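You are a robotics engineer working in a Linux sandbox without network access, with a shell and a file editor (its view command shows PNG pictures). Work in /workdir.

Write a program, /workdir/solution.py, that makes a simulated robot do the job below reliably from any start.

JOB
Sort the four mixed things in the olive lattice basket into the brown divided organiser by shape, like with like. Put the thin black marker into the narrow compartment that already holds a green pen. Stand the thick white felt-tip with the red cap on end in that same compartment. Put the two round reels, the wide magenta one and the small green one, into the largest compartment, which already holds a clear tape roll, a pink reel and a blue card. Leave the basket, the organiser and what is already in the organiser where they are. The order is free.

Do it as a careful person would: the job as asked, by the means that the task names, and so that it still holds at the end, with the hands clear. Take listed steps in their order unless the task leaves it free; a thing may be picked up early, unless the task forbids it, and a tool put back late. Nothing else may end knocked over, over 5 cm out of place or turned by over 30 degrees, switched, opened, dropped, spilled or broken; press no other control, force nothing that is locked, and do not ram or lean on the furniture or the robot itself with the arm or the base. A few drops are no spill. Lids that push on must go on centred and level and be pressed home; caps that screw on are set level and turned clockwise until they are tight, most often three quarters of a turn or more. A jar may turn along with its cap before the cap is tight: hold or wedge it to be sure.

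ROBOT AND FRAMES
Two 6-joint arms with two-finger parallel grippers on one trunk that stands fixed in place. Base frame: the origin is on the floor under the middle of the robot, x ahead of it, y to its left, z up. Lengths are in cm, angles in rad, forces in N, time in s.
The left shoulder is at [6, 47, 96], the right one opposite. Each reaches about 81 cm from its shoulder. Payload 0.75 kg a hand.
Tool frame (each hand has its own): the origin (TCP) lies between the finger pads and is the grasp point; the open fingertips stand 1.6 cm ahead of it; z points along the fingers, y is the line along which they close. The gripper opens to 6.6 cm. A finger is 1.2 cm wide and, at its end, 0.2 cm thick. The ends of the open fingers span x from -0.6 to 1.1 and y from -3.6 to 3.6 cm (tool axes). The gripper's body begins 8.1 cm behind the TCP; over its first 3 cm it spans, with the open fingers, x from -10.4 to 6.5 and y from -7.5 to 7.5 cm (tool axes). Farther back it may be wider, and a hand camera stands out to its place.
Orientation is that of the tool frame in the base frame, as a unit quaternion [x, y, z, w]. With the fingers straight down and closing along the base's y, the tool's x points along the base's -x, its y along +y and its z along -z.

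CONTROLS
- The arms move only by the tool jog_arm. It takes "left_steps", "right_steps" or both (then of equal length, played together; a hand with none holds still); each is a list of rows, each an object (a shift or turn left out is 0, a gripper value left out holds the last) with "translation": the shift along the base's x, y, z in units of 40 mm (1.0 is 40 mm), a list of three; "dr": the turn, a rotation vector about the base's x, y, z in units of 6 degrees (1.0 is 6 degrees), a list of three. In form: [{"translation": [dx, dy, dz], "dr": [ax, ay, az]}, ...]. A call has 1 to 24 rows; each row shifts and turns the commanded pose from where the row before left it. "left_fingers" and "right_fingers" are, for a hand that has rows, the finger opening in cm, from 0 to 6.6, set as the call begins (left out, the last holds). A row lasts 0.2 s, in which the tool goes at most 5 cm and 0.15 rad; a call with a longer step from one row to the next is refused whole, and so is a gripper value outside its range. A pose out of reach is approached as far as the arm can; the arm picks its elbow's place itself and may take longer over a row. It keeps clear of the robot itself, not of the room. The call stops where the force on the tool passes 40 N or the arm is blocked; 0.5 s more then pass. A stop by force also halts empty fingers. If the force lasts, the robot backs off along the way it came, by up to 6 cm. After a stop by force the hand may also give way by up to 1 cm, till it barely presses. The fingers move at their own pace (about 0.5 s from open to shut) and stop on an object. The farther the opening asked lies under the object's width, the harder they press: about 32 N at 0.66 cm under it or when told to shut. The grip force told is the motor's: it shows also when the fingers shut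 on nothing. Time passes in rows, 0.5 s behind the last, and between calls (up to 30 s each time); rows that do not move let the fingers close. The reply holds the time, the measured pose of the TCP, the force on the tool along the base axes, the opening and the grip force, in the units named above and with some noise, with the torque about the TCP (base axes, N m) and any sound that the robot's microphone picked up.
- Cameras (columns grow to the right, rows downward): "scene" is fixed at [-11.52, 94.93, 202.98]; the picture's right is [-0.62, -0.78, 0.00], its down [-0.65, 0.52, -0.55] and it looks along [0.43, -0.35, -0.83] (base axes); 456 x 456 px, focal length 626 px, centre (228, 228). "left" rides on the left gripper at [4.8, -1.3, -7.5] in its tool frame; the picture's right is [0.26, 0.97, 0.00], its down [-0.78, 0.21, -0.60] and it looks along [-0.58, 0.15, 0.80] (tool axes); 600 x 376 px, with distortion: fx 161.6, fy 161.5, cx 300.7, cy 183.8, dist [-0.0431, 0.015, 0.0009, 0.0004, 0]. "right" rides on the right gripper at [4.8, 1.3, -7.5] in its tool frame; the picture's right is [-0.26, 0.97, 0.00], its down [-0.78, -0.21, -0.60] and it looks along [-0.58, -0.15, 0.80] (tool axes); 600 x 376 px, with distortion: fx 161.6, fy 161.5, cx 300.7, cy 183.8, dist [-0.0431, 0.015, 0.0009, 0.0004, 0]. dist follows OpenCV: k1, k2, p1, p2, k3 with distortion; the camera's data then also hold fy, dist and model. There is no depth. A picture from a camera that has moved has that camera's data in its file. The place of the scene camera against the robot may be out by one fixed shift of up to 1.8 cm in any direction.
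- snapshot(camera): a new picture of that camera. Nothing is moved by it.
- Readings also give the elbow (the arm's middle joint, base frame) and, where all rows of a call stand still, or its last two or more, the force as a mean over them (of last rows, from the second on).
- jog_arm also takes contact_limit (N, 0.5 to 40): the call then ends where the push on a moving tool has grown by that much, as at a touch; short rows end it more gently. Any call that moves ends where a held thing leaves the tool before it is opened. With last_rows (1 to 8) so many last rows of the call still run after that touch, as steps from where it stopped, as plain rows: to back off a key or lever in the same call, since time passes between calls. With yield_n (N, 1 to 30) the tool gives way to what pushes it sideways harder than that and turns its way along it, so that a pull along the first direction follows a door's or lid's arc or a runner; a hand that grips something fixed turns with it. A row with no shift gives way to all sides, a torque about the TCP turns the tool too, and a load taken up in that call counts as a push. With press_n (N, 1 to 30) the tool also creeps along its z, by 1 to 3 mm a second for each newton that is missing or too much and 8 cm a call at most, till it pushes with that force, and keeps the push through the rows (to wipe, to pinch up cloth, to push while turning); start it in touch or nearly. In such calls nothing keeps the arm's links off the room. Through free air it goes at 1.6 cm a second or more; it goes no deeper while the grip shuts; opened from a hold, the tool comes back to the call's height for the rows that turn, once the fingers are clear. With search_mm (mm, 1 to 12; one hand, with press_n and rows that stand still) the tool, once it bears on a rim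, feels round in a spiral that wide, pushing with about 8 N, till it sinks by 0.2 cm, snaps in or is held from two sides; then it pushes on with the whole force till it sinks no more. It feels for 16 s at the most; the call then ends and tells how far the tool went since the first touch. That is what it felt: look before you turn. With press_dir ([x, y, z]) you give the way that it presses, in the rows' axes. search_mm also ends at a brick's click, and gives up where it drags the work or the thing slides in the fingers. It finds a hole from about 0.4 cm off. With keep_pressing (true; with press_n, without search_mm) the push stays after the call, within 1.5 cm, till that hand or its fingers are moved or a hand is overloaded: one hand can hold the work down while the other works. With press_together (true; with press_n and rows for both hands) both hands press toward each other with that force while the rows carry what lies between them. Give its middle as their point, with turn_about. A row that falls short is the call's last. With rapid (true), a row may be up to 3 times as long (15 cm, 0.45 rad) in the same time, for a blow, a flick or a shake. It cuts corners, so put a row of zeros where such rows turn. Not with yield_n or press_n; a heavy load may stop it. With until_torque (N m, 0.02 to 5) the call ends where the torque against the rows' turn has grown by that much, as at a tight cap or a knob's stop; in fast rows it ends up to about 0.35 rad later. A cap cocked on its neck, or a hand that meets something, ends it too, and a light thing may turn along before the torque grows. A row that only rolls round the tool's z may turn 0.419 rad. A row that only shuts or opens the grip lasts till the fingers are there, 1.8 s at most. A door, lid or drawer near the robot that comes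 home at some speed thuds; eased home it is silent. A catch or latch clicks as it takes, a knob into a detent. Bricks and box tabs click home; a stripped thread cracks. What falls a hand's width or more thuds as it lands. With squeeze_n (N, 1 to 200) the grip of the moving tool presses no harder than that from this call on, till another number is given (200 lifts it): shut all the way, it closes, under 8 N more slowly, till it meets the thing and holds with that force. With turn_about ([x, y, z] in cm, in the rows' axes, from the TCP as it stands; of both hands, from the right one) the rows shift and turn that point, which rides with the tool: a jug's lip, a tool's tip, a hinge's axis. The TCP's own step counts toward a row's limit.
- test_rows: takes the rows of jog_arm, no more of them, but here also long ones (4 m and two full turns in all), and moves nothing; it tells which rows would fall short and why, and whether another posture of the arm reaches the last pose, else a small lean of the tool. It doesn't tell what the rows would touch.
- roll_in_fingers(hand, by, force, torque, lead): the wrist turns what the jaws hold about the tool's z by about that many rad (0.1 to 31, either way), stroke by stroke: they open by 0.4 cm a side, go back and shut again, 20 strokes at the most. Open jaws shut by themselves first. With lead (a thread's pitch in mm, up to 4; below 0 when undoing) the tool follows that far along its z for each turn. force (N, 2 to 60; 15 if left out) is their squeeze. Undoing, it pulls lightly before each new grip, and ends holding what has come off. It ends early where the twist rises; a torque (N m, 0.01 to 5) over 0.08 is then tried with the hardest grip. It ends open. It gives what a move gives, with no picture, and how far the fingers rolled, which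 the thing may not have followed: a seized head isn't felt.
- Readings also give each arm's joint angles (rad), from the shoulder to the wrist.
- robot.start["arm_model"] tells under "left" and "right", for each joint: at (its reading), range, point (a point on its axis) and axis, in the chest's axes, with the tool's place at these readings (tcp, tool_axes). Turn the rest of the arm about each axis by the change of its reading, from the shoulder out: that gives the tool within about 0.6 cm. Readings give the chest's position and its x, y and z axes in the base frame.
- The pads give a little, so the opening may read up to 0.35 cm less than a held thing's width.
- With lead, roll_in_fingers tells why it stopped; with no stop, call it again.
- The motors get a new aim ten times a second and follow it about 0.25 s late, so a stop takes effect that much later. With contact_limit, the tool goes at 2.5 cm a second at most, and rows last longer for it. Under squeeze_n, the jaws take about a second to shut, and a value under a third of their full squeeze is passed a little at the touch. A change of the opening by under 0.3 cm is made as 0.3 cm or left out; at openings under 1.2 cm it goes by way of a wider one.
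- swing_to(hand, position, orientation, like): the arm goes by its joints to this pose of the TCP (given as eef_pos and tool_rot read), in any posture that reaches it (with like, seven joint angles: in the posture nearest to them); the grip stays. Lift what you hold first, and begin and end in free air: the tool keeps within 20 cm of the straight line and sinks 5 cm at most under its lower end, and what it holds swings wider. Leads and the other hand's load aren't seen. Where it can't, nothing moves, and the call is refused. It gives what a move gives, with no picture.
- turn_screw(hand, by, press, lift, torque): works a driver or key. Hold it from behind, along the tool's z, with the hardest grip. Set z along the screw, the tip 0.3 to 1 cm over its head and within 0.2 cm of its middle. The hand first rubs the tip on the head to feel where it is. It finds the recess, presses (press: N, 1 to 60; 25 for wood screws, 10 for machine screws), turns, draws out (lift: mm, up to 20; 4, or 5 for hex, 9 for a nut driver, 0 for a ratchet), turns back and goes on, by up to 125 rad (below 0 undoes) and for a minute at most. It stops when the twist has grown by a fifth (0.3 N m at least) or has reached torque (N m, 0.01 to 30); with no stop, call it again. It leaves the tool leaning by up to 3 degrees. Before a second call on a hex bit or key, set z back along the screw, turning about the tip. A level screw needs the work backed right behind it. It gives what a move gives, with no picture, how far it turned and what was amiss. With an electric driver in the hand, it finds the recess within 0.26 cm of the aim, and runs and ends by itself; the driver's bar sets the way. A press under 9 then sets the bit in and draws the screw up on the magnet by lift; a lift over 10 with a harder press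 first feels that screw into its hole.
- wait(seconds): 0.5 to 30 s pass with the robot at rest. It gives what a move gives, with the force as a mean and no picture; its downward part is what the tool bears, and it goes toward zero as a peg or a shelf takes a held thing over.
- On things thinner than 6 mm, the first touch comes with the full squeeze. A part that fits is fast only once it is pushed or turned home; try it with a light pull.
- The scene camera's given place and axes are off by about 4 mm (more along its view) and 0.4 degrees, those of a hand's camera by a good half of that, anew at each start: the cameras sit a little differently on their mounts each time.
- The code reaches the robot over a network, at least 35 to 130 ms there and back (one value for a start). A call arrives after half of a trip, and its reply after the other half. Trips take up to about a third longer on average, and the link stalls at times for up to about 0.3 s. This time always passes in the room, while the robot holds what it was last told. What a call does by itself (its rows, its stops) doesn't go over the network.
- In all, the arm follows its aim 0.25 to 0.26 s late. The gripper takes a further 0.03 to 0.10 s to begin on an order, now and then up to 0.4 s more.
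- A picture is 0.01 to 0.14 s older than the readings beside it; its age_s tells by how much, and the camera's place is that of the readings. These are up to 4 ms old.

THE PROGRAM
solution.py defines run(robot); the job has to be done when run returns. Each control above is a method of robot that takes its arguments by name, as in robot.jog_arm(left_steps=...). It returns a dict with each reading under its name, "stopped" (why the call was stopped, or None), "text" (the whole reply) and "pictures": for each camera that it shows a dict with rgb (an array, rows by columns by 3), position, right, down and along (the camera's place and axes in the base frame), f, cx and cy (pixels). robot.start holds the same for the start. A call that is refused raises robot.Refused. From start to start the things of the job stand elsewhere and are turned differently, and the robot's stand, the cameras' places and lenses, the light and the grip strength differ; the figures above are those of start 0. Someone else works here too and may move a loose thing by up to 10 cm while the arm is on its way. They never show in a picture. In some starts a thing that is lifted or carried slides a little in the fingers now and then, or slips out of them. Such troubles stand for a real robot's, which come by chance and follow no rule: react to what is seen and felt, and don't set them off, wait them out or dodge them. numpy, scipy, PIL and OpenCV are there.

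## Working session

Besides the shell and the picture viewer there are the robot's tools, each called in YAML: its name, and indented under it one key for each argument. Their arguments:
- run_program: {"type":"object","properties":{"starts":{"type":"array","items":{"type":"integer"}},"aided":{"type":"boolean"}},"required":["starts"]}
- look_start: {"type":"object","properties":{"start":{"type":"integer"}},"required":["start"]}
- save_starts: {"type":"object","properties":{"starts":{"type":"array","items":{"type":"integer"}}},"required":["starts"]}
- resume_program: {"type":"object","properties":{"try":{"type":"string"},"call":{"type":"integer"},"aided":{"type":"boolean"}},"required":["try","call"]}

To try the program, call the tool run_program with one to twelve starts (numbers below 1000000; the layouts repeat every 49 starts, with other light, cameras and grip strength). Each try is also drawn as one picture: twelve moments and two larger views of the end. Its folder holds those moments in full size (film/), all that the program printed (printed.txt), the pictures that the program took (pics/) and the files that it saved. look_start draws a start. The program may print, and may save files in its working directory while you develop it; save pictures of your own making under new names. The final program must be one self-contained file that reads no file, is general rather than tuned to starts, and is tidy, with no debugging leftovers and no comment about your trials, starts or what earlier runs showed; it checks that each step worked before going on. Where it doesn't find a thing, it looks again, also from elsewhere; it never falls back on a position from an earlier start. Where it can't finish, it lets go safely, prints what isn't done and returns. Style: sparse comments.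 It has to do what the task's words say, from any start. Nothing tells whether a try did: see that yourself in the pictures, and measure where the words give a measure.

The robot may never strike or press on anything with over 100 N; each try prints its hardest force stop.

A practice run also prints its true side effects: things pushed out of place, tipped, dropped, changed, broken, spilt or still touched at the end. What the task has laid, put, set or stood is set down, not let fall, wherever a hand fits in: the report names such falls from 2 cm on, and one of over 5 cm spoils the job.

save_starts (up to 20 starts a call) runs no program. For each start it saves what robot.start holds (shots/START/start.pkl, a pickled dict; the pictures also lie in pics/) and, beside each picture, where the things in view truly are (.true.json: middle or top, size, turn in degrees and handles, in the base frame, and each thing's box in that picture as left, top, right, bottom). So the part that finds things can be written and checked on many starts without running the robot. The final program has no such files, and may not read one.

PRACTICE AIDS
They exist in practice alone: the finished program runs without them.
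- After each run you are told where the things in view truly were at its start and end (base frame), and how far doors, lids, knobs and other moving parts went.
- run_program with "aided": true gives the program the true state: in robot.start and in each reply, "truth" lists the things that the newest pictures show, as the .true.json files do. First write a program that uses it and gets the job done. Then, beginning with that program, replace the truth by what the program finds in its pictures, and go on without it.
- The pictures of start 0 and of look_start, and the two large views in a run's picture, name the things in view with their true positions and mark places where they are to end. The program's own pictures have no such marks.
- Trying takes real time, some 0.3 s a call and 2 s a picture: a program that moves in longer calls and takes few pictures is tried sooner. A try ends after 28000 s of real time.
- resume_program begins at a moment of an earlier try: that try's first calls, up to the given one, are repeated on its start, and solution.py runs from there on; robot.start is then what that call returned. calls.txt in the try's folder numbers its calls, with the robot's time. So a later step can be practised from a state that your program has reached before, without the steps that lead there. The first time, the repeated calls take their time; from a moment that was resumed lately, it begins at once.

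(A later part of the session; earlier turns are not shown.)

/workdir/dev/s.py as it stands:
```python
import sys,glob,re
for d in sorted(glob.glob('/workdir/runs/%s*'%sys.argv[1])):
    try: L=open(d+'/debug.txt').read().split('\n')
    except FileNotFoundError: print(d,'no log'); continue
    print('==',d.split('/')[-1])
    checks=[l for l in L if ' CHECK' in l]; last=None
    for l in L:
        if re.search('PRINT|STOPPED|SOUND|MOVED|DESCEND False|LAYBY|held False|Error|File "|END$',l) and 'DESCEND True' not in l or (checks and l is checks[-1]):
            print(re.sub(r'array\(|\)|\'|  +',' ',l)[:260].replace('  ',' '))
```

View /tmp/a.png

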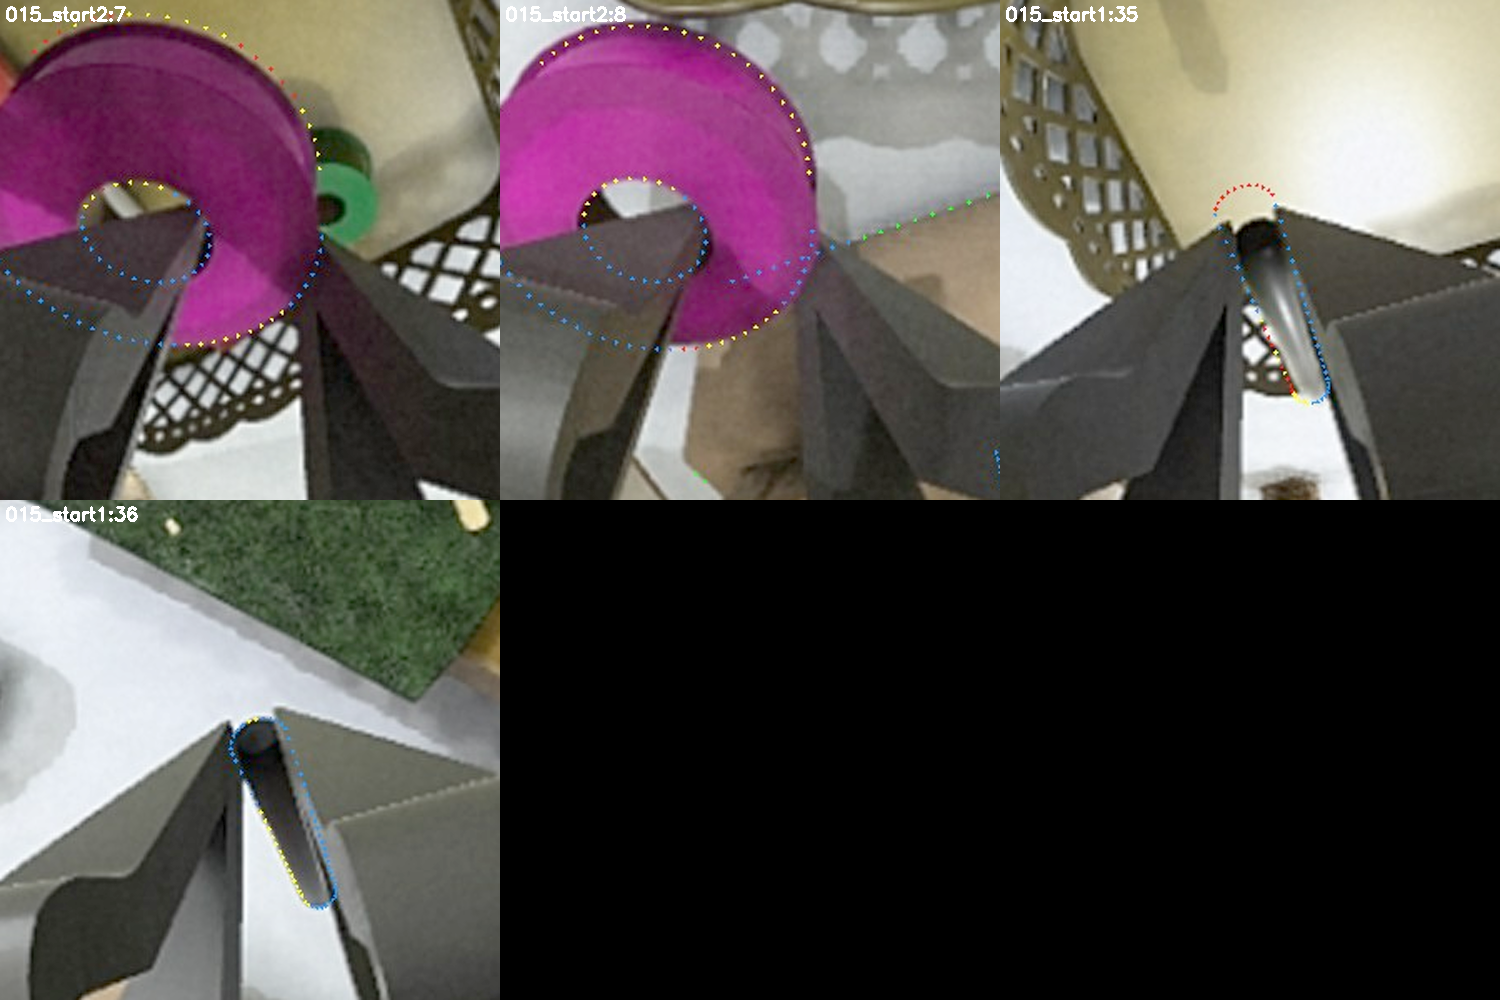

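run_program:
  starts: [2,23,20,42]
  aided: true

```text
start 2: the program ran to its end; ended at 650 s after 325 calls; force stops 0; side effects: green thread reel was let fall 2 cm into its place; picture: runs/016_start2/film.png
truly, at the start (base frame, cm): black marker middle [51.0, 15.0, 76.8], turned -90.0 degrees; marker pen middle [47.0, 15.0, 77.2], turned -90.0 degrees; magenta ribbon reel middle [41.7, 11.5, 77.1], turned -90.0 degrees; organiser big compartment top [47.5, -7.0, 76.6], turned 107.0 degrees; green thread reel middle [40.5, 17.0, 77.3], turned -90.0 degrees; half stick middle [38.2, -12.0, 81.5], turned 103.0 degrees; half stick middle [39.2, -11.9, 81.4], turned 103.0 degrees; half stick middle [39.3, -12.4, 81.3], turned 103.0 degrees; long stick offcut middle [41.1, -11.5, 81.7], turned 104.0 degrees; cardboard offcut middle [39.0, -16.2, 81.9], turned -167.0 degrees; stick stub middle [39.4, -12.9, 81.2], turned 103.0 degrees; half stick middle [40.3, -12.2, 81.3], turned 104.0 degrees; long stick offcut middle [41.3, -12.3, 81.5], turned 104.0 degrees; craft stick middle [36.9, -5.3, 80.6], turned 103.0 degrees; half stick middle [40.4, -13.0, 81.0], turned 104.0 degrees; craft stick middle [36.8, -5.0, 80.6], turned 103.0 degrees
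truly, at the end (base frame, cm): black marker middle [51.1, -17.4, 80.4], turned 177.0 degrees; organiser pen slot top [49.7, -16.6, 76.6], turned 106.0 degrees; marker pen middle [53.5, -16.5, 83.3], turned 11.0 degrees; magenta ribbon reel middle [48.3, -7.8, 77.4], turned -169.0 degrees; organiser big compartment top [47.3, -6.8, 76.6], turned 106.0 degrees; green thread reel middle [49.8, -9.0, 79.2], turned 135.0 degrees; half stick middle [37.9, -11.8, 81.4], turned 103.0 degrees; half stick middle [38.8, -11.6, 81.4], turned 104.0 degrees; half stick middle [38.9, -12.1, 81.3], turned 103.0 degrees; cardboard offcut middle [38.6, -15.8, 81.9], turned -168.0 degrees; long stick offcut middle [40.8, -11.3, 81.7], turned 103.0 degrees; stick stub middle [39.0, -12.5, 81.2], turned 103.0 degrees; half stick middle [39.9, -11.9, 81.2], turned 104.0 degrees; long stick offcut middle [40.9, -12.1, 81.5], turned 103.0 degrees; half stick middle [40.0, -12.7, 81.0], turned 104.0 degrees; craft stick middle [36.5, -4.9, 80.6], turned 105.0 degrees
truly, parts that move: bead box lid turns from 0 (shut) to 150 (open) degrees: -0 at the start, -0 to -0 on the way, -0 at the end

start 23: the program ran to its end; ended at 412 s after 258 calls; force stops 0; side effects: ribbon pink was pushed out of place; picture: runs/016_start23/film.png
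truly, at the start (base frame, cm): black marker middle [60.8, 60.8, 76.8], turned -45.0 degrees; organiser pen slot top [66.5, 27.8, 76.6], turned -51.0 degrees; marker pen middle [58.0, 58.0, 77.2], turned -45.0 degrees; magenta ribbon reel middle [56.7, 51.8, 77.1], turned -45.0 degrees; green thread reel middle [52.0, 54.8, 77.3], turned -45.0 degrees; stick stand with bows middle [36.8, 91.9, 81.9], turned -45.0 degrees; pink-lined stick pot middle [45.3, 97.6, 80.6], turned -45.0 degrees; turf offcut middle [36.8, 110.1, 76.3], turned -45.0 degrees
truly, at the end (base frame, cm): black marker middle [65.8, 27.5, 80.1], turned 78.0 degrees; organiser pen slot top [66.2, 28.0, 76.6], turned -52.0 degrees; marker pen middle [62.5, 26.8, 83.3], turned -161.0 degrees; magenta ribbon reel middle [70.8, 20.3, 77.4], turned -25.0 degrees; organiser big compartment top [72.1, 19.8, 76.6], turned -52.0 degrees; green thread reel middle [73.2, 21.5, 79.2], turned -125.0 degrees; stick stand with bows middle [36.8, 91.9, 81.9], turned -45.0 degrees; pink-lined stick pot middle [45.3, 97.6, 80.6], turned -45.0 degrees; turf offcut middle [36.8, 110.1, 76.3], turned -45.0 degrees

start 20: the program ran to its end; ended at 513 s after 282 calls; force stops 0; side effects: none; picture: runs/016_start20/film.png
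truly, at the start (base frame, cm): black marker middle [51.0, 15.0, 76.8], turned -90.0 degrees; marker pen middle [47.0, 15.0, 77.2], turned -90.0 degrees; magenta ribbon reel middle [41.7, 11.5, 77.1], turned -90.0 degrees; organiser big compartment top [41.0, -16.5, 76.6], turned -120.0 degrees; green thread reel middle [40.5, 17.0, 77.3], turned -90.0 degrees; pink ribbon middle [43.8, -11.0, 82.6], its own corners [[49.6, -9.9, 82.6], [49.4, -9.3, 82.6], [38.0, -12.1, 82.6], [38.1, -12.6, 82.6]], 100% lying open; narrow tape roll middle [39.3, -19.0, 80.6], turned -30.0 degrees; pink ribbon reel middle [39.3, -19.0, 80.2], turned -30.0 degrees; blue card sheet middle [46.5, -14.6, 80.9], its own corners [[46.8, -11.7, 76.6], [43.9, -15.9, 76.6], [46.1, -17.5, 85.2], [48.7, -13.2, 85.3]], 40% lying open; green pen middle [44.7, -7.8, 80.3], turned 147.0 degrees; olive lattice basket middle [45.0, 15.0, 78.3], turned -90.0 degrees; long stick offcut middle [48.7, -18.1, 81.7], turned -123.0 degrees; long stick offcut middle [49.1, -17.5, 81.5], turned -123.0 degrees; craft stick middle [44.9, -24.2, 80.6], turned -123.0 degrees; craft stick middle [44.8, -24.5, 80.6], turned -123.0 degrees; brown desk organiser middle [45.2, -16.5, 79.3], turned -120.0 degrees
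truly, at the end (base frame, cm): black marker middle [51.6, 15.1, 76.8], turned -91.0 degrees; marker pen middle [43.4, -5.2, 83.4], turned -36.0 degrees; magenta ribbon reel middle [40.9, -14.6, 77.4], turned 140.0 degrees; organiser big compartment top [40.7, -16.4, 76.6], turned -120.0 degrees; green thread reel middle [40.9, -14.6, 79.2], turned 170.0 degrees; pink ribbon middle [43.4, -10.9, 82.6], its own corners [[49.2, -9.9, 82.6], [49.1, -9.3, 82.6], [37.6, -11.9, 82.6], [37.8, -12.5, 82.6]], 100% lying open; narrow tape roll middle [39.2, -19.0, 80.6], turned -30.0 degrees; pink ribbon reel middle [39.2, -19.0, 80.2], turned -30.0 degrees; blue card sheet middle [46.1, -14.5, 80.9], its own corners [[46.4, -11.7, 76.6], [43.6, -15.8, 76.6], [45.8, -17.4, 85.2], [48.4, -13.1, 85.3]], 41% lying open; long stick offcut middle [48.5, -18.0, 81.7], turned -122.0 degrees; long stick offcut middle [48.9, -17.4, 81.5], turned -122.0 degrees; half stick middle [49.5, -18.2, 81.3], turned -122.0 degrees; half stick middle [50.0, -19.2, 81.4], turned -122.0 degrees; brown desk organiser middle [44.9, -16.4, 79.3], turned -120.0 degrees; half stick middle [50.0, -17.5, 81.0], turned -121.0 degrees; craft stick middle [44.7, -24.2, 80.5], turned -122.0 degrees
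Traceback (most recent call last):
  File "solution.py", line 1922, in run
    try: _run(_Robot(robot))
         ~~~~^^^^^^^^^^^^^^^
  File "solution.py", line 1800, in run
    job.sort()
    ~~~~~~~~^^
  File "solution.py", line 1790, in sort
    if thing not in self.placed and not self.attempt(self.sort_one, thing):
                                        ~~~~~~~~~~~~^^^^^^^^^^^^^^^^^^^^^^
  File "solution.py", line 1767, in attempt
    step(*arguments)
    ~~~~^^^^^^^^^^^^
  File "solution.py", line 1946, in g
    _dump(job, name); return f(job, *a, **k)
                             ~^^^^^^^^^^^^^^
  File "solution.py", line 1740, in sort_one
    cost, arm, grip = best_grip(room, thing, lowering)
                      ~~~~~~~~~^^^^^^^^^^^^^^^^^^^^^^^
  File "solution.py", line 1898, in best_grip
    t = _time.process_time(); r = _best(room, thing, lowering, *a)
                                  ~~~~~^^^^^^^^^^^^^^^^^^^^^^^^^^^
  File "solution.py", line 1393, in best_grip
    arms = [arm for arm in room.arms if np.linalg.norm(thing.pose[:3, 3] - arm.shoulder) < 84]
                                                       ~~~~~~~~~~^^^^^^^
TypeError: 'NoneType' object is not subscriptable

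start 42: the program ran to its end; ended at 1038 s after 630 calls; force stops 2, the hardest at 40 N; side effects: none; picture: runs/016_start42/film.png
truly, at the start (base frame, cm): black marker middle [51.0, 15.0, 76.8], turned -90.0 degrees; organiser pen slot top [48.2, -18.1, 76.6], turned 132.0 degrees; marker pen middle [47.0, 15.0, 77.2], turned -90.0 degrees; magenta ribbon reel middle [41.7, 11.5, 77.1], turned -90.0 degrees; organiser big compartment top [41.7, -10.3, 76.6], turned 132.0 degrees; green thread reel middle [40.5, 17.0, 77.3], turned -90.0 degrees; craft stick middle [31.6, -11.7, 80.6], turned 129.0 degrees; craft stick middle [31.8, -11.9, 80.6], turned 129.0 degrees; craft stick middle [31.9, -12.1, 80.6], turned 129.0 degrees; craft stick middle [30.8, -12.6, 80.6], turned 129.0 degrees; craft stick middle [32.6, -11.0, 80.6], turned 129.0 degrees; craft stick middle [31.0, -12.8, 80.6], turned 129.0 degrees; craft stick middle [32.1, -12.3, 80.6], turned 129.0 degrees; craft stick middle [32.8, -11.3, 80.6], turned 129.0 degrees; craft stick middle [32.3, -12.6, 80.7], turned 129.0 degrees; craft stick middle [31.2, -13.1, 80.6], turned 129.0 degrees
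truly, at the end (base frame, cm): black marker middle [49.8, -18.2, 80.4], turned -157.0 degrees; organiser pen slot top [48.2, -18.1, 76.6], turned 132.0 degrees; marker pen middle [51.7, -16.6, 83.3], turned 27.0 degrees; magenta ribbon reel middle [44.0, -11.4, 77.4], turned 1.0 degrees; organiser big compartment top [41.7, -10.4, 76.6], turned 132.0 degrees; green thread reel middle [44.1, -12.7, 79.2], turned -54.0 degrees; craft stick middle [31.6, -11.7, 80.6], turned 129.0 degrees; craft stick middle [31.8, -11.9, 80.6], turned 129.0 degrees; craft stick middle [32.6, -11.0, 80.6], turned 129.0 degrees; craft stick middle [32.1, -12.4, 80.6], turned 129.0 degrees; craft stick middle [32.3, -12.6, 80.7], turned 129.0 degrees; craft stick middle [32.8, -11.3, 80.6], turned 129.0 degrees; craft stick middle [33.0, -11.5, 80.6], turned 129.0 degrees; craft stick middle [31.3, -13.3, 80.6], turned 129.0 degrees; craft stick middle [33.2, -11.7, 80.6], turned 129.0 degrees; long stick offcut middle [37.8, -17.2, 81.7], turned 129.0 degrees
Note: the green reel seems to have been moved.
Note: the arm was stopped (stopped in row 7 (left hand): the force on the tool passed its limit at 40 N (the readings are from after the stop); the commanded pose is now the measured one).
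Note: the arm was stopped (stopped in row 5 (left hand): the force on the tool passed its limit at 40 N (the readings are from after the stop); the commanded pose is now the measured one).
```

```bash
cd /workdir; python dev/s.py 016; tail -150 /tmp/plan.txt | grep -E "NONE|direct|drop [2-9]" | cut -c1-150 | tail -70
```

```text
== 016_start2
 22 c10 LAYBY 5.1 [33.2 2.39 78.66] 14.3s
 62 c24 MOVED olive lattice basket [-0.1 -0.3 0. ]
 62 c24 LAYBY 5.0 [33.15 2.43 78.67] 2.1s
 80 c35 LAYBY 5.2 [33.1 2.88 78.66] 4.4s
 182 c94 LAYBY 9.2 [42.96 10.61 78.81] 0.7s
 248 c134 MOVED blue card sheet [0. 0.2 0. ]
 257 c138 LAYBY 18.3 [44.27 16.39 78.5 ] 6.3s
 273 c142 MOVED narrow tape roll [-0.1 0.4 0. ]
 286 c152 MOVED olive lattice basket [1. 0. 0.]
 286 c152 LAYBY 18.7 [44.21 16.28 78.63] 5.8s
 310 c161 LAYBY 4.7 [35.91 5. 78.23] 5.9s
 333 c171 LAYBY 4.6 [35.89 4.97 78.19] 3.7s
 390 c197 MOVED green pen [-1.1 -0.2 -0.4]
 452 c239 LAYBY 1.6 [32.76 3.81 77.9 ] 47.9s
 502 c253 MOVED olive lattice basket [0.4 0. 0. ]
 502 c253 LAYBY 1.1 [36.63 4.13 77.99] 41.9s
 645 c324 MOVED organiser big compartment [-0.2 0.2 0. ]
 645 c324 MOVED green pen [-0.5 0.1 0. ]
 645 c324 MOVED pink ribbon [-0.3 0.2 0. ]
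 645 c324 MOVED blue card sheet [-0.4 0.1 -0.1]
 645 c324 CHECK [( magenta , ( [-1.24, -0.69, 0.8 ] , yaw , 85.0, tilt , 0 , ( green , ( [-2.8, -1.8, 2.6] , yaw , 29.0, tilt , 0 , ( red , ( [-11.03, -3.29, 6.7 ] , yaw , -95.0, tilt , 85 , ( black , ( [-11.24, -0.73, 3.8 ] , yaw , 71.0, tilt , 67 
 650 c325 END
== 016_start20
 20 c10 LAYBY 3.9 [39.1 0.88 78.66] 15.0s
 64 c25 LAYBY 2.6 [39.04 0.89 78.45] 3.2s
 190 c101 LAYBY 2.5 [40.95 0.68 78.55] 12.5s
 223 c113 LAYBY 2.3 [40.91 0.64 78.49] 8.0s
 334 c179 MOVED organiser big compartment [-0.3 0. 0. ]
 334 c179 MOVED green pen [-0.2 -0.1 -0.1]
 334 c179 MOVED pink ribbon [-0.4 0.1 0. ]
 334 c179 MOVED blue card sheet [-0.4 0. 0. ]
 340 c182 LAYBY 5.9 [44.11 11.33 78.5 ] 0.6s
 361 c195 MOVED olive lattice basket [0.8 0.2 0. ]
 431 c246 CHECK [( magenta , ( [-1.66, -0.73, 0.8 ] , yaw , -100.0, tilt , 0 , ( green , ( [-1.66, -0.73, 2.6 ] , yaw , -70.0, tilt , 0 ]
 File "solution.py", line 1922, in run
 File "solution.py", line 1800, in run
 File "solution.py", line 1790, in sort
 File "solution.py", line 1767, in attempt
 File "solution.py", line 1946, in g
 File "solution.py", line 1740, in sort_one
 File "solution.py", line 1898, in best_grip
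 File "solution.py", line 1393, in best_grip
TypeError: NoneType object is not subscriptable
 513 c282 END
== 016_start23
 26 c9 LAYBY 10.4 [63.74 37.57 78.66] 1.0s
 96 c57 MOVED pink ribbon [ 1.9 -0.7 -2.2]
 115 c69 LAYBY 8.3 [54.72 51.16 78.85] 0.9s
 214 c133 LAYBY 5.1 [56.11 52.67 78.5 ] 0.5s
 237 c146 MOVED olive lattice basket [0.4 0.5 0. ]
 328 c204 MOVED olive lattice basket [0.6 0.7 0. ]
 400 c256 MOVED organiser big compartment [-0.3 0.2 0. ]
 400 c256 MOVED green pen [-0.1 0.2 -0.1]
 400 c256 MOVED pink ribbon [-0.2 0.2 0. ]
 400 c256 MOVED blue card sheet [-0.3 0.2 0. ]
 400 c256 CHECK [( magenta , ( [-1.19, -0.72, 0.8 ] , yaw , 27.0, tilt , 0 , ( green , ( [-0.66, 1.91, 2.6 ] , yaw , -73.0, tilt , 0 , ( red , ( [-11.43, -3.26, 6.7 ] , yaw , -109.0, tilt , 85 , ( black , ( [-9.95, -0.22, 3.5 ] , yaw , 130.0, tilt ,
 411 c258 END
== 016_start42
 22 c10 LAYBY 5.0 [39.13 5.37 78.66] 10.7s
 60 c25 LAYBY 4.0 [39.1 5.43 78.51] 6.1s
 87 c39 LAYBY 4.5 [37.2 4.39 78.66] 7.9s
 237 c133 PRINT Note: the green reel seems to have been moved.
 304 c180 held False 0.15 [ 0.16/0.04 , 0.40/1.36 ] was [0.97 0.1 1.38] [-0.27 0.04 -0.96] now [0.97 0.1 1.38] [-0.27 0.04 -0.96] w 2.99 err [0.06 0.22 0. ] tilt 21.3/22
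 315 c189 DESCEND False
 352 c221 MOVED narrow tape roll [-0.2 0.3 0. ]
 352 c221 held False 0.05 [ 0.05/0.01 , 0.39/1.64 ] was [0.96 0.09 1.39] [-0.29 0.05 -0.96] now [0.96 0.09 1.39] [-0.29 0.05 -0.96] w 2.99 err [ 0.27 0.35 -0.01] tilt 17.1/20
 364 c230 DESCEND False
 382 c247 held False 0.03 [ 0.03/0.00 , 0.44/0.88 ] was [0.94 0.08 1.41] [-0.3 0.06 -0.95] now [0.94 0.08 1.41] [-0.3 0.06 -0.95] w 2.99 err [0.36 0.2 0.17] tilt 16.8/20
 393 c255 STOPPED stopped in row 7 (left hand : the force on the tool passed its limit at 40 N (the readings are from after the stop ; the commanded pose is now the measured one 
 393 c255 PRINT Note: the arm was stopped (stopped in row 7 (left hand : the force on the tool passed its limit at 40 N (the readings are from after the stop ; the commanded pose is now the measured one .
 393 c255 LAYBY 5.7 [42.83 10.52 79.17] 1.9s
 417 c267 LAYBY 6.0 [43. 11.32 78.85] 0.8s
 475 c306 DESCEND False
 502 c330 held False 0.25 [ 0.21/0.07 , 0.38/0.21 ] was [ 0.83 -0.02 1.46] [-0.23 -0.06 -0.97] now [ 0.83 -0.02 1.46] [-0.23 -0.06 -0.97] w 2.99 err [0.08 0.27 0.12] tilt 20.9/20
 513 c339 STOPPED stopped in row 5 (left hand : the force on the tool passed its limit at 40 N (the readings are from after the stop ; the commanded pose is now the measured one 
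 513 c339 PRINT Note: the arm was stopped (stopped in row 5 (left hand : the force on the tool passed its limit at 40 N (the readings are from after the stop ; the commanded pose is now the measured one .
 513 c339 LAYBY 5.5 [42.85 10.54 79.16] 1.6s
 536 c350 LAYBY 5.8 [43. 11.32 78.85] 0.8s
 580 c378 DESCEND False
 608 c404 held False 0.03 [ 0.03/0.00 , 0.39/1.38 ] was [ 0.51 -0. 1.35] [-0.28 -0.04 -0.96] now [ 0.51 -0. 1.35] [-0.28 -0.04 -0.96] w 3.10 err [ 0.19 0.14 -0.04] tilt 19.4/21
 620 c413 DESCEND False
 643 c434 held False 0.05 [ 0.05/0.00 , 0.43/1.33 ] was [0.52 0.01 1.33] [-0.28 -0.05 -0.96] now [0.52 0.01 1.33] [-0.28 -0.05 -0.96] w 3.10 err [ 0.23 0.15 -0. ] tilt 19.4/21
 681 c456 LAYBY 4.6 [36.05 3. 78.2 ] 6.0s
 710 c470 MOVED olive lattice basket [ 1.2 -0.5 0. ]
 710 c470 LAYBY 4.6 [36.07 3. 78.27] 4.5s
 737 c481 LAYBY 4.6 [35.91 3. 78.23] 5.3s
 839 c542 LAYBY 2.0 [40.29 5. 78.05] 34.6s
 887 c555 MOVED olive lattice basket [ 0.9 -0.2 0. ]
 887 c555 LAYBY 1.0 [37.83 2.98 78.22] 27.1s
 1033 c629 CHECK [( magenta , ( [-2.28, -1.04, 0.8 ] , yaw , -131.0, tilt , 0 , ( green , ( [-3.32, -0.24, 2.6 ] , yaw , 174.0, tilt , 0 , ( red , ( [-11.3 , -3.28, 6.7 ] , yaw , -105.0, tilt , 83 , ( black , ( [-11.22, -0.8 , 3.8 ] , yaw , 71.0, ti
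 1038 c630 END
20 mag direct 8.8 relay left 1.2+3.9 (array([41.  ,  1.  , 77.05]), array([0., 0., 1.])) 46s
20 gre direct 25.0 relay left 0.1+2.5 (array([41.  ,  1.  , 77.25]), array([0., 0., 1.])) 13s
20 red direct 6.8 relay left 0.4+5.6 (array([45.  , 11.  , 77.45]), array([-0.94,  0.34,  0.  ])) 2s
20 bla direct 7.7 relay left 1.0+4.1 (array([49.  , 11.  , 77.08]), array([ 0.94, -0.34,  0.  ])) 6s
21 bla direct 16.3 relay right 0.2+2.9 (array([ 53.  , -59.  ,  77.08]), array([-0.5 ,  0.87,  0.  ])) 3s
23 mag direct 10.3 relay left 1.2+10.6 (array([65.  , 39.  , 77.05]), array([-0.,  0.,  1.])) 4s
23 mag l pick 1.2 lean 14 body 3.7 | pl 9.0 tilt 34 cl 0.25 body 1.3 drop 3.4 q3 1.55 0.60 [-1.6 -0.1] 4s
23 gre direct 9.3 relay left 0.1+9.4 (array([55.  , 51.  , 77.55]), array([0., 0., 1.])) 2s
23 red direct 5.2 relay left 0.6+6.2 (array([57.  , 53.  , 77.45]), array([0.77, 0.64, 0.  ])) 1s
25 mag direct 7.2 relay left 1.2+4.3 (array([41.  , -1.  , 77.05]), array([-0.,  0.,  1.])) 17s
25 red direct 7.0 relay left 0.8+5.4 (array([43.  ,  7.  , 77.45]), array([-0.94,  0.34,  0.  ])) 2s
25 bla direct 23.8 relay left 0.4+2.2 (array([41.  , 11.  , 77.08]), array([ 0.17,  0.98, -0.  ])) 15s
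26 mag direct 4.5 relay left 1.2+4.9 (array([55.  , 49.  , 77.05]), array([0., 0., 1.])) 9s
28 mag direct 7.7 relay left 1.2+50.0 None 8s
28 mag l pick 1.2 lean 14 body 3.7 | pl 6.5 tilt 34 cl 0.33 body 1.5 drop 3.2 q3 1.59 0.78 [-1.6 -0.1] 8s
28 red direct 4.9 relay left 0.4+4.9 (array([45.  , 11.  , 77.45]), array([-0.94,  0.34,  0.  ])) 2s
33 red direct 7.1 relay left 0.2+6.6 (array([39.  , 19.  , 77.45]), array([-0.94, -0.34,  0.  ])) 6s
33 bla direct 11.8 relay left 0.7+5.8 (array([35.  , 11.  , 77.08]), array([1., 0., 0.])) 4s
35 red direct 4.7 relay right 0.1+5.1 (array([ 61.  , -49.  ,  77.45]), array([-0.17,  0.98, -0.  ])) 2s
36 mag direct 5.3 relay left 1.2+5.4 (array([53.  , 59.  , 77.05]), array([0., 0., 1.])) 9s
38 red direct 5.3 relay right 0.1+5.4 (array([ 61.  , -49.  ,  77.45]), array([-0.17,  0.98, -0.  ])) 2s
39 mag direct 5.1 relay left 1.2+6.1 (array([55.  , 53.  , 77.05]), array([-0.,  0.,  1.])) 9s
40 mag direct 4.8 relay left 1.2+5.4 (array([57.  , 67.  , 77.05]), array([0., 0., 1.])) 11s
42 mag direct 9.1 relay left 1.2+4.8 (array([43.  ,  3.  , 77.05]), array([0., 0., 1.])) 13s
42 gre direct 5.1 relay left 0.1+5.4 (array([43.  , 11.  , 77.55]), array([0., 0., 1.])) 3s
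42 red direct 25.0 relay left 0.4+4.5 (array([37.  ,  3.  , 77.15]), array([-1.,  0.,  0.])) 10s
42 bla direct 25.0 relay left 0.4+1.0 (array([41.  ,  3.  , 76.78]), array([ 1., -0., -0.])) 30s
45 bla direct 4.9 relay left 0.2+4.2 (array([49.  , 59.  , 77.08]), array([ 0.77,  0.64, -0.  ])) 3s
46 mag direct 9.0 relay left 1.2+3.9 (array([41.  , -1.  , 77.05]), array([-0.,  0.,  1.])) 17s
46 gre direct 6.5 relay left 0.3+7.4 (array([41.  , 11.  , 77.55]), array([0., 0., 1.])) 2s
46 gre l pick 0.3 lean 14 body 4.7 | pl 6.2 tilt 34 cl 0.36 body 5.3 drop 2.9 q3 1.49 0.73 [-2.05 -0.1 ] 2s
46 red direct 6.0 relay left 0.6+5.7 (array([45.  , 11.  , 77.45]), array([-0.94,  0.34,  0.  ])) 2s
46 bla direct 13.0 relay left 1.7+6.3 (array([41.  , 13.  , 77.08]), array([0.94, 0.34, 0.  ])) 5s
48 red direct 4.9 relay right 0.2+5.4 (array([ 61.  , -49.  ,  77.45]), array([-0.17,  0.98, -0.  ])) 2s
```

View /workdir/runs/016_start23/film.png

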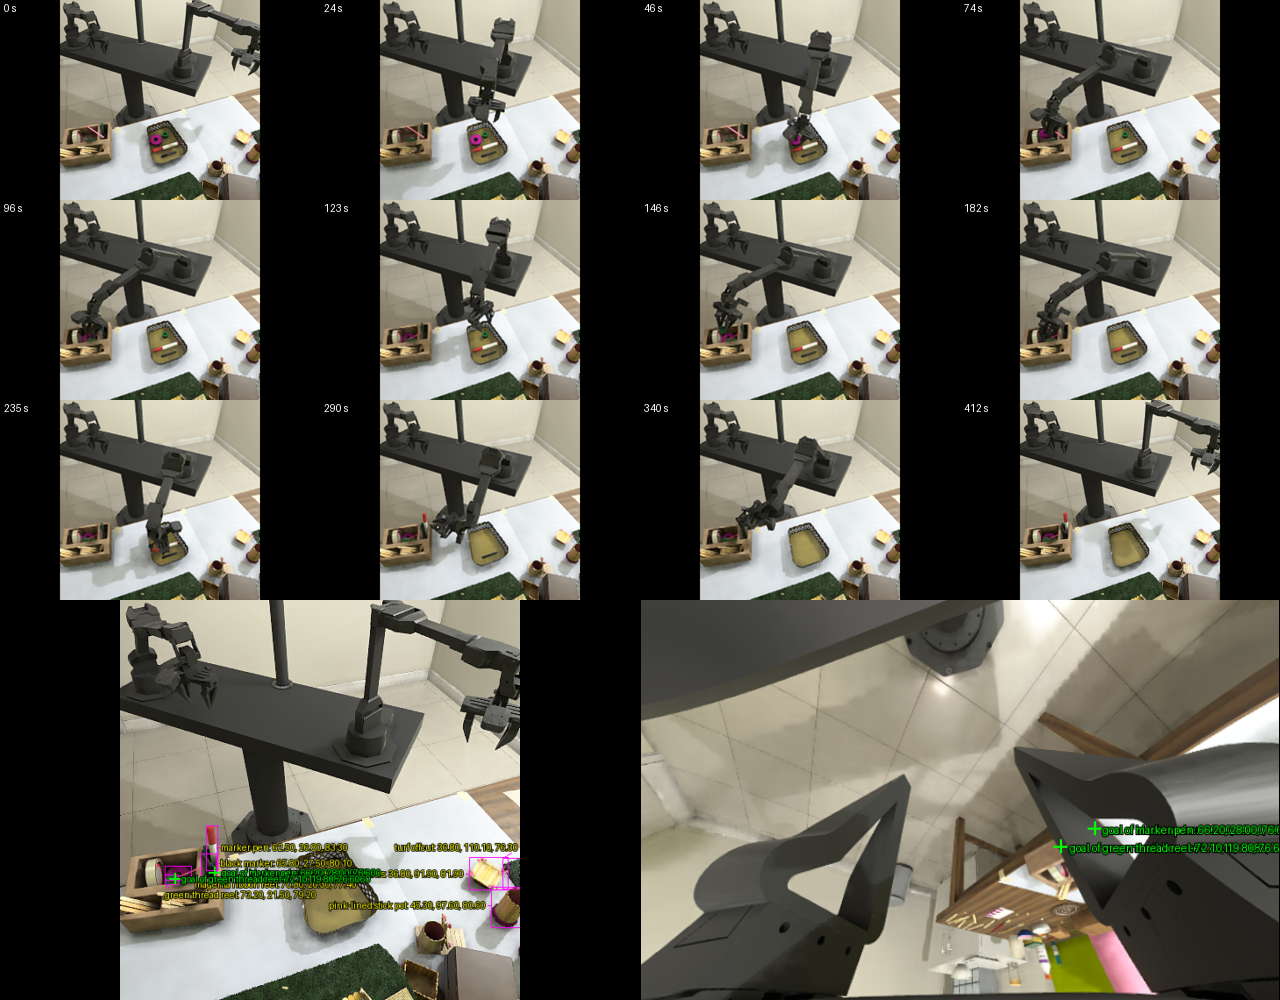

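```bash
cd /workdir && sed -n 1,200p runs/016_start23/debug.txt | awk '$1<=100' | cut -c1-230 | tail -62
```

```text
   26 c8 TRAVEL left [55.07 56.87 95.  ] z [ 0.1   0.02 -1.  ] q [ 0.19  0.45  1.31 -0.01  1.29 -0.1 ] left [0.05 0.15 0.32]
   26 c9 VIEW 4 left [54.98 56.77 94.7 ]
   26 c9    track basket True [1.0] [57.   57.23 76.  ]  off [ 0.3   0.36 -0.47  0.58  0.16  5.58] 0.1s
   26 c9    find_thing magenta reel True ['c0.82', 1.0] [57.14 52.35 77.1 ] err [ 0.44  0.55 -0.  ] tilt 0.0/0 off [ 0.33  0.36 -0.54  0.56  0.24  5.61] 0.1s
   26 c9    track magenta reel True [1.0] [57.13 52.34 77.1 ] err [ 0.43  0.54 -0.  ] tilt 0.0/0 off [ 0.34  0.36 -0.57  0.54  0.32  5.6 ] 0.1s
   26 c9    find_thing green reel True ['c0.80', 0.97] [52.43 55.42 77.3 ] err [0.43 0.62 0.  ] tilt 0.0/0 off [ 0.36  0.36 -0.57  0.52  0.27  5.65] 0.1s
   26 c9    find_thing white felt-tip True ['c0.88/0.13/0.10', 0.97, 0.98, 0.32, 0.23, 0.3, 0.35] [58.42 58.62 77.2 ] err [0.42 0.62 0.  ] tilt 0.0/0 off [ 0.34  0.39 -0.59  0.49  0.25  5.69] 0.6s
   26 c9    find_thing black marker True ['c0.56/0.31/0.31/0.28', 0.92, 0.78, 0.61, 0.52] [61.17 61.26 76.83] err [0.37 0.46 0.03] tilt 0.0/0 off [ 0.3   0.39 -0.59  0.46  0.27  5.68] 0.4s
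   26 c9 GRIP magenta reel 10.2 left [57.77 54.07 78.7 ] z [ 0.24 -0.06 -0.97] 3.05 3.8s
   26 c9 GRIP magenta reel 1.2 left [55.91 50.83 78.7 ] z [ 0.18 -0.17 -0.97] 3.05 0.5s
   26 c9 LAYBY 10.4 [63.74 37.57 78.66] 1.0s
   35 c10 TRAVEL left [57.77 54.07 85.7 ] z [ 0.24 -0.06 -0.97] q [ 0.17  0.55  1.49 -0.14  0.88  0.4 ] left [ 0.05 -0.01  0.07]
   36 c11    fingers 3.05 -> 3.00
   36 c11    reach z 85.7 left [0.13 0.   0.19] rot 0.6 n 0 lag [ 0  5  1  4  3 -5] F 4 q3 1.49
   36 c12 VIEW 5 left [57.64 54.09 85.52]
   36 c12    track magenta reel True [1.0] [57.15 52.27 77.09] err [ 0.45  0.47 -0.01] tilt 0.0/0 off [ 0.2   0.35 -0.6   0.41  0.28  5.5 ] 0.1s
   36 c12    track basket True [0.86, 0.89] [56.97 57.13 76.01]  off [ 0.23  0.45 -0.7   0.31  0.37  5.52] 0.3s
   36 c12    track green reel True [0.98] [52.33 55.29 77.3 ] err [ 0.33  0.49 -0.  ] tilt 0.0/0 off [ 0.19  0.5  -0.82  0.41  0.57  5.59] 0.1s
   36 c12    track white felt-tip True [0.97] [58.31 58.54 77.2 ] err [0.31 0.54 0.  ] tilt 0.0/0 off [ 0.17  0.5  -0.83  0.47  0.65  5.51] 0.1s
   39 c13    reach z 81.7 left [-0.05  0.03  0.1 ] rot 0.4 n 1 lag [-3 10 -9  2 11 -5] F 6 q3 1.52
   39 c14 VIEW 6 left [57.7  54.04 81.59]
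   39 c14    track magenta reel True [0.99] [57.05 52.23 77.09] err [ 0.35  0.43 -0.01] tilt 0.0/0 off [ 0.2   0.42 -0.86  0.39  0.59  5.54] 0.1s
   42 c16    reach z 80.1 left [0.08 0.04 0.07] rot 0.3 n 2 lag [ 1  6 -4  2 11 -5] F 5 q3 1.55
   46 c19    reach z 78.7 left [ 0.1  -0.04  0.12] rot 0.7 n 3 lag [-2  8 12  3 -4  5] F 16 q3 1.54
   48 c20    fingers 0.00 -> 1.97
   51 c21    reach z 85.7 left [ 0.06 -0.13  0.34] rot 0.5 n 1 lag [ 4 49  9 -5  0  5] F 9 q3 1.50
   51 c22 VIEW 7 left [57.63 54.19 85.38]
   51 c22    held True 0.90 ['0.92/0.17', '0.92/0.29'] was [ 0.39 -1.9   1.44] [-0.25 -0.   -0.97] now [ 0.44 -1.92  1.6 ] [-0.24 -0.03 -0.97] w 1.97 err [ 0.29  0.53 -0.07] tilt 1.6/0
   51 c22 TAKEN magenta reel
   51 c22 STATE stow
   51 c22 PLAN cost 8.8 tilt 34 z [ 0.4   0.4  -0.83] [[-2.0, 0.6, 11.5], [-2.0, 0.6, 9.3], [-1.7, 0.5, 7.5], [-1.6, 0.0, 4.8]]
   56 c23 TRAVEL left [71.7  24.27 89.1 ] z [ 0.56 -0.07 -0.82] q [-0.38  1.01  0.62  0.17  0.94 -0.42] left [0.17 0.08 0.59]
   56 c24 VIEW 8 left [71.47 24.2  88.55]
   56 c24    held True 0.91 ['0.91/0.03', '0.92/0.10'] was [ 0.44 -1.92  1.6 ] [-0.24 -0.03 -0.97] now [ 0.43 -1.94  1.61] [-0.23 -0.04 -0.97] w 1.97 err [ 0.29  0.32 -0.03] tilt 20.5/20
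   56 c24    track organiser True [0.9, 0.9] [72.7  20.22 76.  ]  off [ 0.36  0.45 -0.73  0.37  0.63  5.92] 0.4s
   60 c26    reach z 89.1 left [-0.01  0.09  0.03] rot 0.7 n 2 lag [ 0 18  1 -1  6  0] F 24 q3 0.59
   62 c28    reach z 86.9 left [ 0.03  0.06 -0.05] rot 0.5 n 2 lag [ 0 57  4  1  6  0] F 8 q3 0.66
   62 c29 VIEW 9 left [71.52 24.22 86.95]
   62 c29    held True 0.89 ['0.89/0.04', '0.89/0.06'] was [ 0.43 -1.94  1.61] [-0.23 -0.04 -0.97] now [ 0.41 -1.97  1.57] [-0.21 -0.04 -0.98] w 1.96 err [ 0.33  0.5  -0.18] tilt 21.6/21
   62 c29    track organiser True [0.89, 0.89] [72.67 20.21 76.  ]  off [ 0.44  0.43 -0.76  0.28  0.61  5.96] 0.4s
   64 c30    reach z 86.8 left [ 0.03  0.01 -0.09] rot 0.5 n 1 lag [  0  55 -18  -6  19   0] F 17 q3 0.67
   69 c34    reach z 85.9 left [ 0.13  0.14 -0.04] rot 0.3 n 4 lag [-5 54  2  0  9  0] F 8 q3 0.71
   74 c38    reach z 85.0 left [-0.09 -0.09 -0.08] rot 1.5 n 4 lag [ 2 52 -6  1  5  0] F 29 q3 0.75
   74 c39 VIEW 10 left [71.67 24.08 85.11]
   74 c39    held True 0.85 ['0.85/0.06', '0.85/0.04'] was [ 0.41 -1.97  1.57] [-0.21 -0.04 -0.98] now [ 0.41 -1.98  1.52] [-0.21 -0.02 -0.98] w 1.96 err [0.4  0.63 0.06] tilt 24.0/23
   74 c39    track organiser True [0.87, 0.87] [72.67 20.22 76.  ]  off [ 0.41  0.5  -0.77  0.22  0.6   5.9 ] 0.4s
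   80 c43    reach z 85.0 left [ 0.15 -0.12  0.34] rot 1.2 n 4 lag [-3 50  2 -4  2  0] F 9 q3 0.76
   82 c45    reach z 84.1 left [-0.    0.04 -0.06] rot 0.2 n 2 lag [ 3 19 -5 -6  9  1] F 31 q3 0.70
   86 c48    reach z 83.2 left [-0.05 -0.02 -0.09] rot 1.1 n 3 lag [ 2 23 -7 -1  9  3] F 2 q3 0.71
   86 c49 VIEW 11 left [71.14 23.76 83.31]
   86 c49    held True 0.97 ['0.97/0.02', '0.97/0.04'] was [ 0.41 -1.98  1.52] [-0.21 -0.02 -0.98] now [ 0.42 -1.99  1.53] [-0.21 -0.01 -0.98] w 1.96 err [ 0.31  0.63 -0.1 ] tilt 21.5/21
   86 c49    track organiser True [0.81, 0.8] [72.67 20.25 76.  ]  off [ 0.35  0.47 -0.8   0.24  0.51  6.02] 0.4s
   92 c53    reach z 83.2 left [-0.06  0.1  -0.13] rot 0.9 n 4 lag [-3 23  3 -6  2  5] F 4 q3 0.71
   93 c54    reach z 82.3 left [ 0.06  0.03 -0.02] rot 0.6 n 1 lag [ -3  25 -15  -6  14   8] F 16 q3 0.75
   93 c54 STATE let_go
   95 c55    fingers 2.81 -> 2.84
   96 c56    reach z 83.3 left [0.03 0.04 0.17] rot 0.7 n 1 lag [-5 23 13 -2 -8 -2] F 15 q3 0.72
   96 c57    MOVED pink ribbon [ 1.9 -0.7 -2.2]
   96 c57 VIEW 12 left [71.3  23.58 83.15]
   96 c57 LET GO [-3.    1.43  5.65] ['0.14/0.07']
   97 c58    reach z 84.1 left [0.1  0.08 0.17] rot 0.7 n 1 lag [-5 23  9  1 -2 -7] F 25 q3 0.69
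   98 c59    reach z 85.0 left [-0.06 -0.1  -0.02] rot 0.7 n 1 lag [-4 21 14  5 -7 -6] F 24 q3 0.66
```

```bash
cd /workdir && awk '$1>=415' runs/016_start20/debug.txt | cut -c1-220 | head -70
```

```text
  416 c240    fingers 2.70 -> 2.65
  416 c240 LET GO [-11.11  -2.8    8.48] 
  419 c242    reach z 86.4 left [-0.14 -0.21 -0.  ] rot 0.4 n 2 lag [ 0 48  0  0  0 -1] F 17 q3 1.43
  419 c242 DESCEND True
  419 c242 STATE check
  431 c245 TRAVEL right [ 43.39 -12.35  95.  ] z [ 0.  0. -1.] q [ 0.79  0.58  1.1  -0.09  1.46  0.02] left [-0.08 -0.04  0.03]
  431 c246 VIEW 42 right [ 43.43 -12.25  94.97]
  431 c246    track organiser True [0.97] [ 40.87 -16.66  76.  ]  off [-2.55 -0.59  0.41  4.8   0.59 -0.97] 0.2s
  431 c246    find_settled magenta reel True [0.88, 0.87] [ 41.08 -14.86  77.4 ] err [ 0.18 -0.26 -0.  ] tilt 0.1/0 off [-2.55 -0.58  0.41  4.8   0.59 -0.97] 0.4s
  431 c246    find_settled green reel True [0.95, 0.95] [ 41.15 -14.89  79.2 ] err [ 0.25 -0.29 -0.  ] tilt 0.1/0 off [-2.54 -0.58  0.41  4.79  0.58 -0.96] 0.4s
  431 c246    find_settled white felt-tip False [0.38, 0.26] [43.78 -5.66 83.39] err [ 0.38 -0.46 -0.01] tilt 79.5/100 off [-2.54 -0.58  0.41  4.79  0.58 -0.96] 0.4s
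  431 c246    find_thing white felt-tip False ['c0.45/0.38/0.38/0.21', 0.31, 0.44, 0.41, 0.33, 0.22, 0.39, 0.48] [43.78 -5.66 83.39] err [ 0.38 -0.46 -0.01] tilt 79.5/100 off [-2.54 -0.58  0.41  4.79  0.58 -0.96] 2.7s
  431 c246 CHECK [('magenta', (array([-1.66, -0.73,  0.8 ]), 'yaw', -100.0, 'tilt', 0)), ('green', (array([-1.66, -0.73,  2.6 ]), 'yaw', -70.0, 'tilt', 0))]
  431 c246 STATE sort_one
  437 c247 TRAVEL right [42.43 -7.13 95.  ] z [ 0.07  0.07 -1.  ] q [ 0.88  0.62  1.03 -0.09  1.4   0.01] left [ 0.17  0.   -0.02]
  437 c248 VIEW 43 right [42.22 -7.07 95.05]
  437 c248    track organiser True [0.92] [ 40.87 -16.65  76.  ]  off [-2.53 -0.49  0.43  4.78  0.68 -0.84] 0.2s
  437 c248    find_thing white felt-tip False ['c0.47/0.45/0.45/0.39', None, 0.4, 0.46, 0.19, 0.49, 0.27, 0.31] None  off [-2.53 -0.49  0.43  4.78  0.68 -0.84] 2.1s
  444 c250 TRAVEL left [44.94 14.99 95.  ] z [ 0. -0. -1.] q [-0.69  0.55  1.13  0.04  1.49  0.01] left [-0.1  -0.12 -0.19]
  446 c251    fingers 6.60 -> 6.54
  446 c252 VIEW 44 left [45.08 15.11 95.22]
  446 c252    track basket True [0.97] [44.98 14.97 76.02]  off [ 0.39 -0.39  0.62 -3.42 -0.62 -0.28] 0.1s
  446 c252    find_thing white felt-tip False ['c', 'c0.29'] None  off [ 0.39 -0.39  0.62 -3.42 -0.62 -0.28] 0.1s
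  452 c254 TRAVEL right [ 40.87 -16.66  95.  ] z [ 0.  0. -1.] q [ 0.76  0.39  1.39 -0.09  1.34  0.02] left [ 0.07 -0.11 -0.14]
  452 c255 VIEW 45 right [ 40.76 -16.49  95.15]
  452 c255    track organiser True [0.97] [ 40.83 -16.59  76.  ]  off [-2.47 -0.45  0.29  4.62  0.42 -0.78] 0.2s
  452 c255    find_thing white felt-tip False ['c0.44/0.41/0.34', 0.21, None, 0.24, None, 0.22, 0.18, 'c0.44/0.34/0.27'] None  off [-2.47 -0.45  0.29  4.62  0.42 -0.78] 1.7s
  457 c257 VIEW 46 scene 
  460 c258 TRAVEL right [ 48.2  -15.44  95.  ] z [ 0.16  0.12 -0.98] q [ 0.68  0.49  1.26 -0.08  1.19  0.01] left [-0.16  0.12  0.11]
  460 c259 VIEW 47 right [ 48.32 -15.5   94.91]
  460 c259    track organiser True ['c0.54/0.40/0.31/0.29', 0.96] [ 40.82 -16.58  76.  ]  off [-2.45 -0.38  0.35  4.82  0.42 -0.6 ] 0.2s
  460 c259    find_thing white felt-tip False ['c0.43/0.36/0.29', None, 0.33, 0.2, 0.27, 0.3, 0.25, 'c0.52/0.39/0.30/0.21'] None  off [-2.45 -0.38  0.35  4.82  0.42 -0.6 ] 1.6s
  463 c260 TRAVEL right [ 43.49 -15.36  95.  ] z [ 0.  0. -1.] q [ 0.75  0.5   1.22 -0.08  1.42  0.01] left [ 0.21 -0.26  0.07]
  463 c261 VIEW 48 right [ 43.23 -15.02  94.93]
  463 c261    track organiser True [0.98] [ 40.81 -16.59  76.  ]  off [-2.45 -0.51  0.3   4.65  0.55 -0.62] 0.2s
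  463 c261    find_thing white felt-tip False ['c0.46/0.39/0.32', 0.23, 0.31, 0.17, 0.33, 0.27, 0.16, 'c0.46/0.33/0.13'] None  off [-2.45 -0.51  0.3   4.65  0.55 -0.62] 2.2s
  468 c262 TRAVEL right [ 53.13 -11.44  95.  ] z [ 0.38  0.29 -0.88] q [ 0.69  0.53  1.25 -0.08  0.84  0.  ] left [-0.08 -0.18 -0.39]
  468 c263 VIEW 49 right [ 53.13 -11.16  95.44]
  468 c263    find_thing white felt-tip False ['c0.11', None, 0.01, 'c0.21/0.18', None, 0.01, None, 0.03] None  off [-2.45 -0.51  0.3   4.65  0.55 -0.62] 0.4s
  474 c265 TRAVEL left [46.   13.08 95.  ] z [ 0.15 -0.13 -0.98] q [-0.71  0.48  1.27  0.07  1.21  0.  ] left [ 0.13 -0.13  0.19]
  474 c266 VIEW 50 left [45.85 13.27 94.79]
  474 c266    track basket True [1.0] [44.99 14.99 76.02]  off [ 0.38 -0.44  0.66 -3.38 -0.7  -0.19] 0.1s
  474 c266    find_thing white felt-tip False ['c', 'c0.43/0.40/0.38', 0.52, 0.75] None  off [ 0.38 -0.44  0.66 -3.38 -0.7  -0.19] 0.4s
  477 c267 TRAVEL left [30.03  4.33 95.  ] z [ 0. -0. -1.] q [-1.06  0.49  1.24  0.06  1.42 -0.  ] left [ 0.02 -0.08 -0.07]
  477 c268 VIEW 51 left [29.99  4.47 95.07]
  477 c268    find_thing white felt-tip False ['c0.13', 0.46, 0.21, 'c0.46/0.38/0.34/0.30', 0.46, 0.21, None, 0.28] None  off [ 0.38 -0.44  0.66 -3.38 -0.7  -0.19] 1.1s
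  484 c270 TRAVEL right [ 30.03 -15.65  95.  ] z [ 0.  0. -1.] q [ 0.96  0.18  1.71 -0.08  1.23  0.02] left [-0.19 -0.05 -0.19]
  484 c271 VIEW 52 right [ 30.13 -15.52  95.19]
  484 c271    track organiser True [0.95] [ 40.83 -16.59  76.  ]  off [-2.44 -0.43  0.14  4.47  0.62 -0.89] 0.2s
  484 c271    find_thing white felt-tip False ['c0.58/0.47/0.23/0.19', 0.2, None, None, 0.01, 0.16, None, 0.36] None  off [-2.44 -0.43  0.14  4.47  0.62 -0.89] 1.7s
  489 c272 TRAVEL right [ 49.03 -21.83  95.  ] z [ 0.  0. -1.] q [ 0.57  0.52  1.2  -0.08  1.42  0.01] left [0.22 0.23 0.22]
  489 c273 VIEW 53 right [ 48.79 -22.01  94.78]
  489 c273    track organiser True [0.94] [ 40.85 -16.59  76.  ]  off [-2.37 -0.33  0.24  4.57  0.57 -0.48] 0.2s
  489 c273    find_thing white felt-tip False ['c0.43/0.36/0.27/0.15', None, None, 0.13, None, None, 0.14, None] None  off [-2.37 -0.33  0.24  4.57  0.57 -0.48] 1.3s
  494 c274 TRAVEL right [42.43 -7.13 95.  ] z [ 0.07  0.07 -1.  ] q [ 0.87  0.62  1.01 -0.08  1.4  -1.3 ] left [ 0.01 -0.08 -0.14]
  494 c275 VIEW 54 right [42.27 -7.02 95.14]
  494 c275    track organiser True [0.96] [ 40.85 -16.6   76.  ]  off [-2.42 -0.33  0.24  4.63  0.76 -0.63] 0.2s
  494 c275    find_thing white felt-tip False ['c0.52/0.46/0.41/0.35', 0.41, 0.27, None, 0.14, 0.13, 0.24, 0.45] None  off [-2.42 -0.33  0.24  4.63  0.76 -0.63] 1.8s
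  505 c278 TRAVEL left [45. 15. 95.] z [ 0. -0. -1.] q [-0.7   0.56  1.13  0.06  1.46 -1.3 ] left [-0.08  0.22 -0.06]
  505 c279 VIEW 55 left [45.12 14.77 95.07]
  505 c279    track basket True [0.99] [45.   14.99 76.02]  off [ 0.38 -0.42  0.67 -3.51 -0.51 -0.4 ] 0.1s
  505 c279    find_thing white felt-tip False ['c', 'c0.68/0.36'] None  off [ 0.38 -0.42  0.67 -3.51 -0.51 -0.4 ] 0.1s
  513 c281 TRAVEL right [ 40.85 -16.59  95.  ] z [ 0.  0. -1.] q [ 0.76  0.39  1.4  -0.08  1.34 -1.29] left [0.06 0.07 0.04]
  513 c282 VIEW 56 right [ 40.65 -16.64  94.96]
  513 c282    track organiser True [0.96] [ 40.85 -16.59  76.  ]  off [-2.52 -0.23  0.08  4.85  0.63 -0.64] 0.2s
  513 c282    find_thing white felt-tip True ['c0.33/0.30/0.28/0.26', 0.31, None, 0.13, 0.31, 0.16, None, 0.7] [ 43.69 -10.78  77.5 ] err [ 0.29 -5.58 -5.9 ] tilt 0.0/100 off [-2.5  -0.25  0.11  4.86  0.62 -0.66] 1.3s
  513 c282    track white felt-tip False [0.68, 0.68] [ 43.69 -10.78  77.5 ] err [ 0.29 -5.58 -5.9 ] tilt 0.0/100 off [-2.5  -0.25  0.11  4.86  0.62 -0.66] 0.2s
  513 c282    find_thing white felt-tip False ['c0.33/0.31/0.26', None, 0.14, 0.13, None, 0.7, None, 'c0.49/0.36/0.29/0.15'] None  off [-2.5  -0.25  0.11  4.86  0.62 -0.66] 1.2s
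  513 c282 Traceback (most recent call last):
  File "solution.py", line 1922, in run
```

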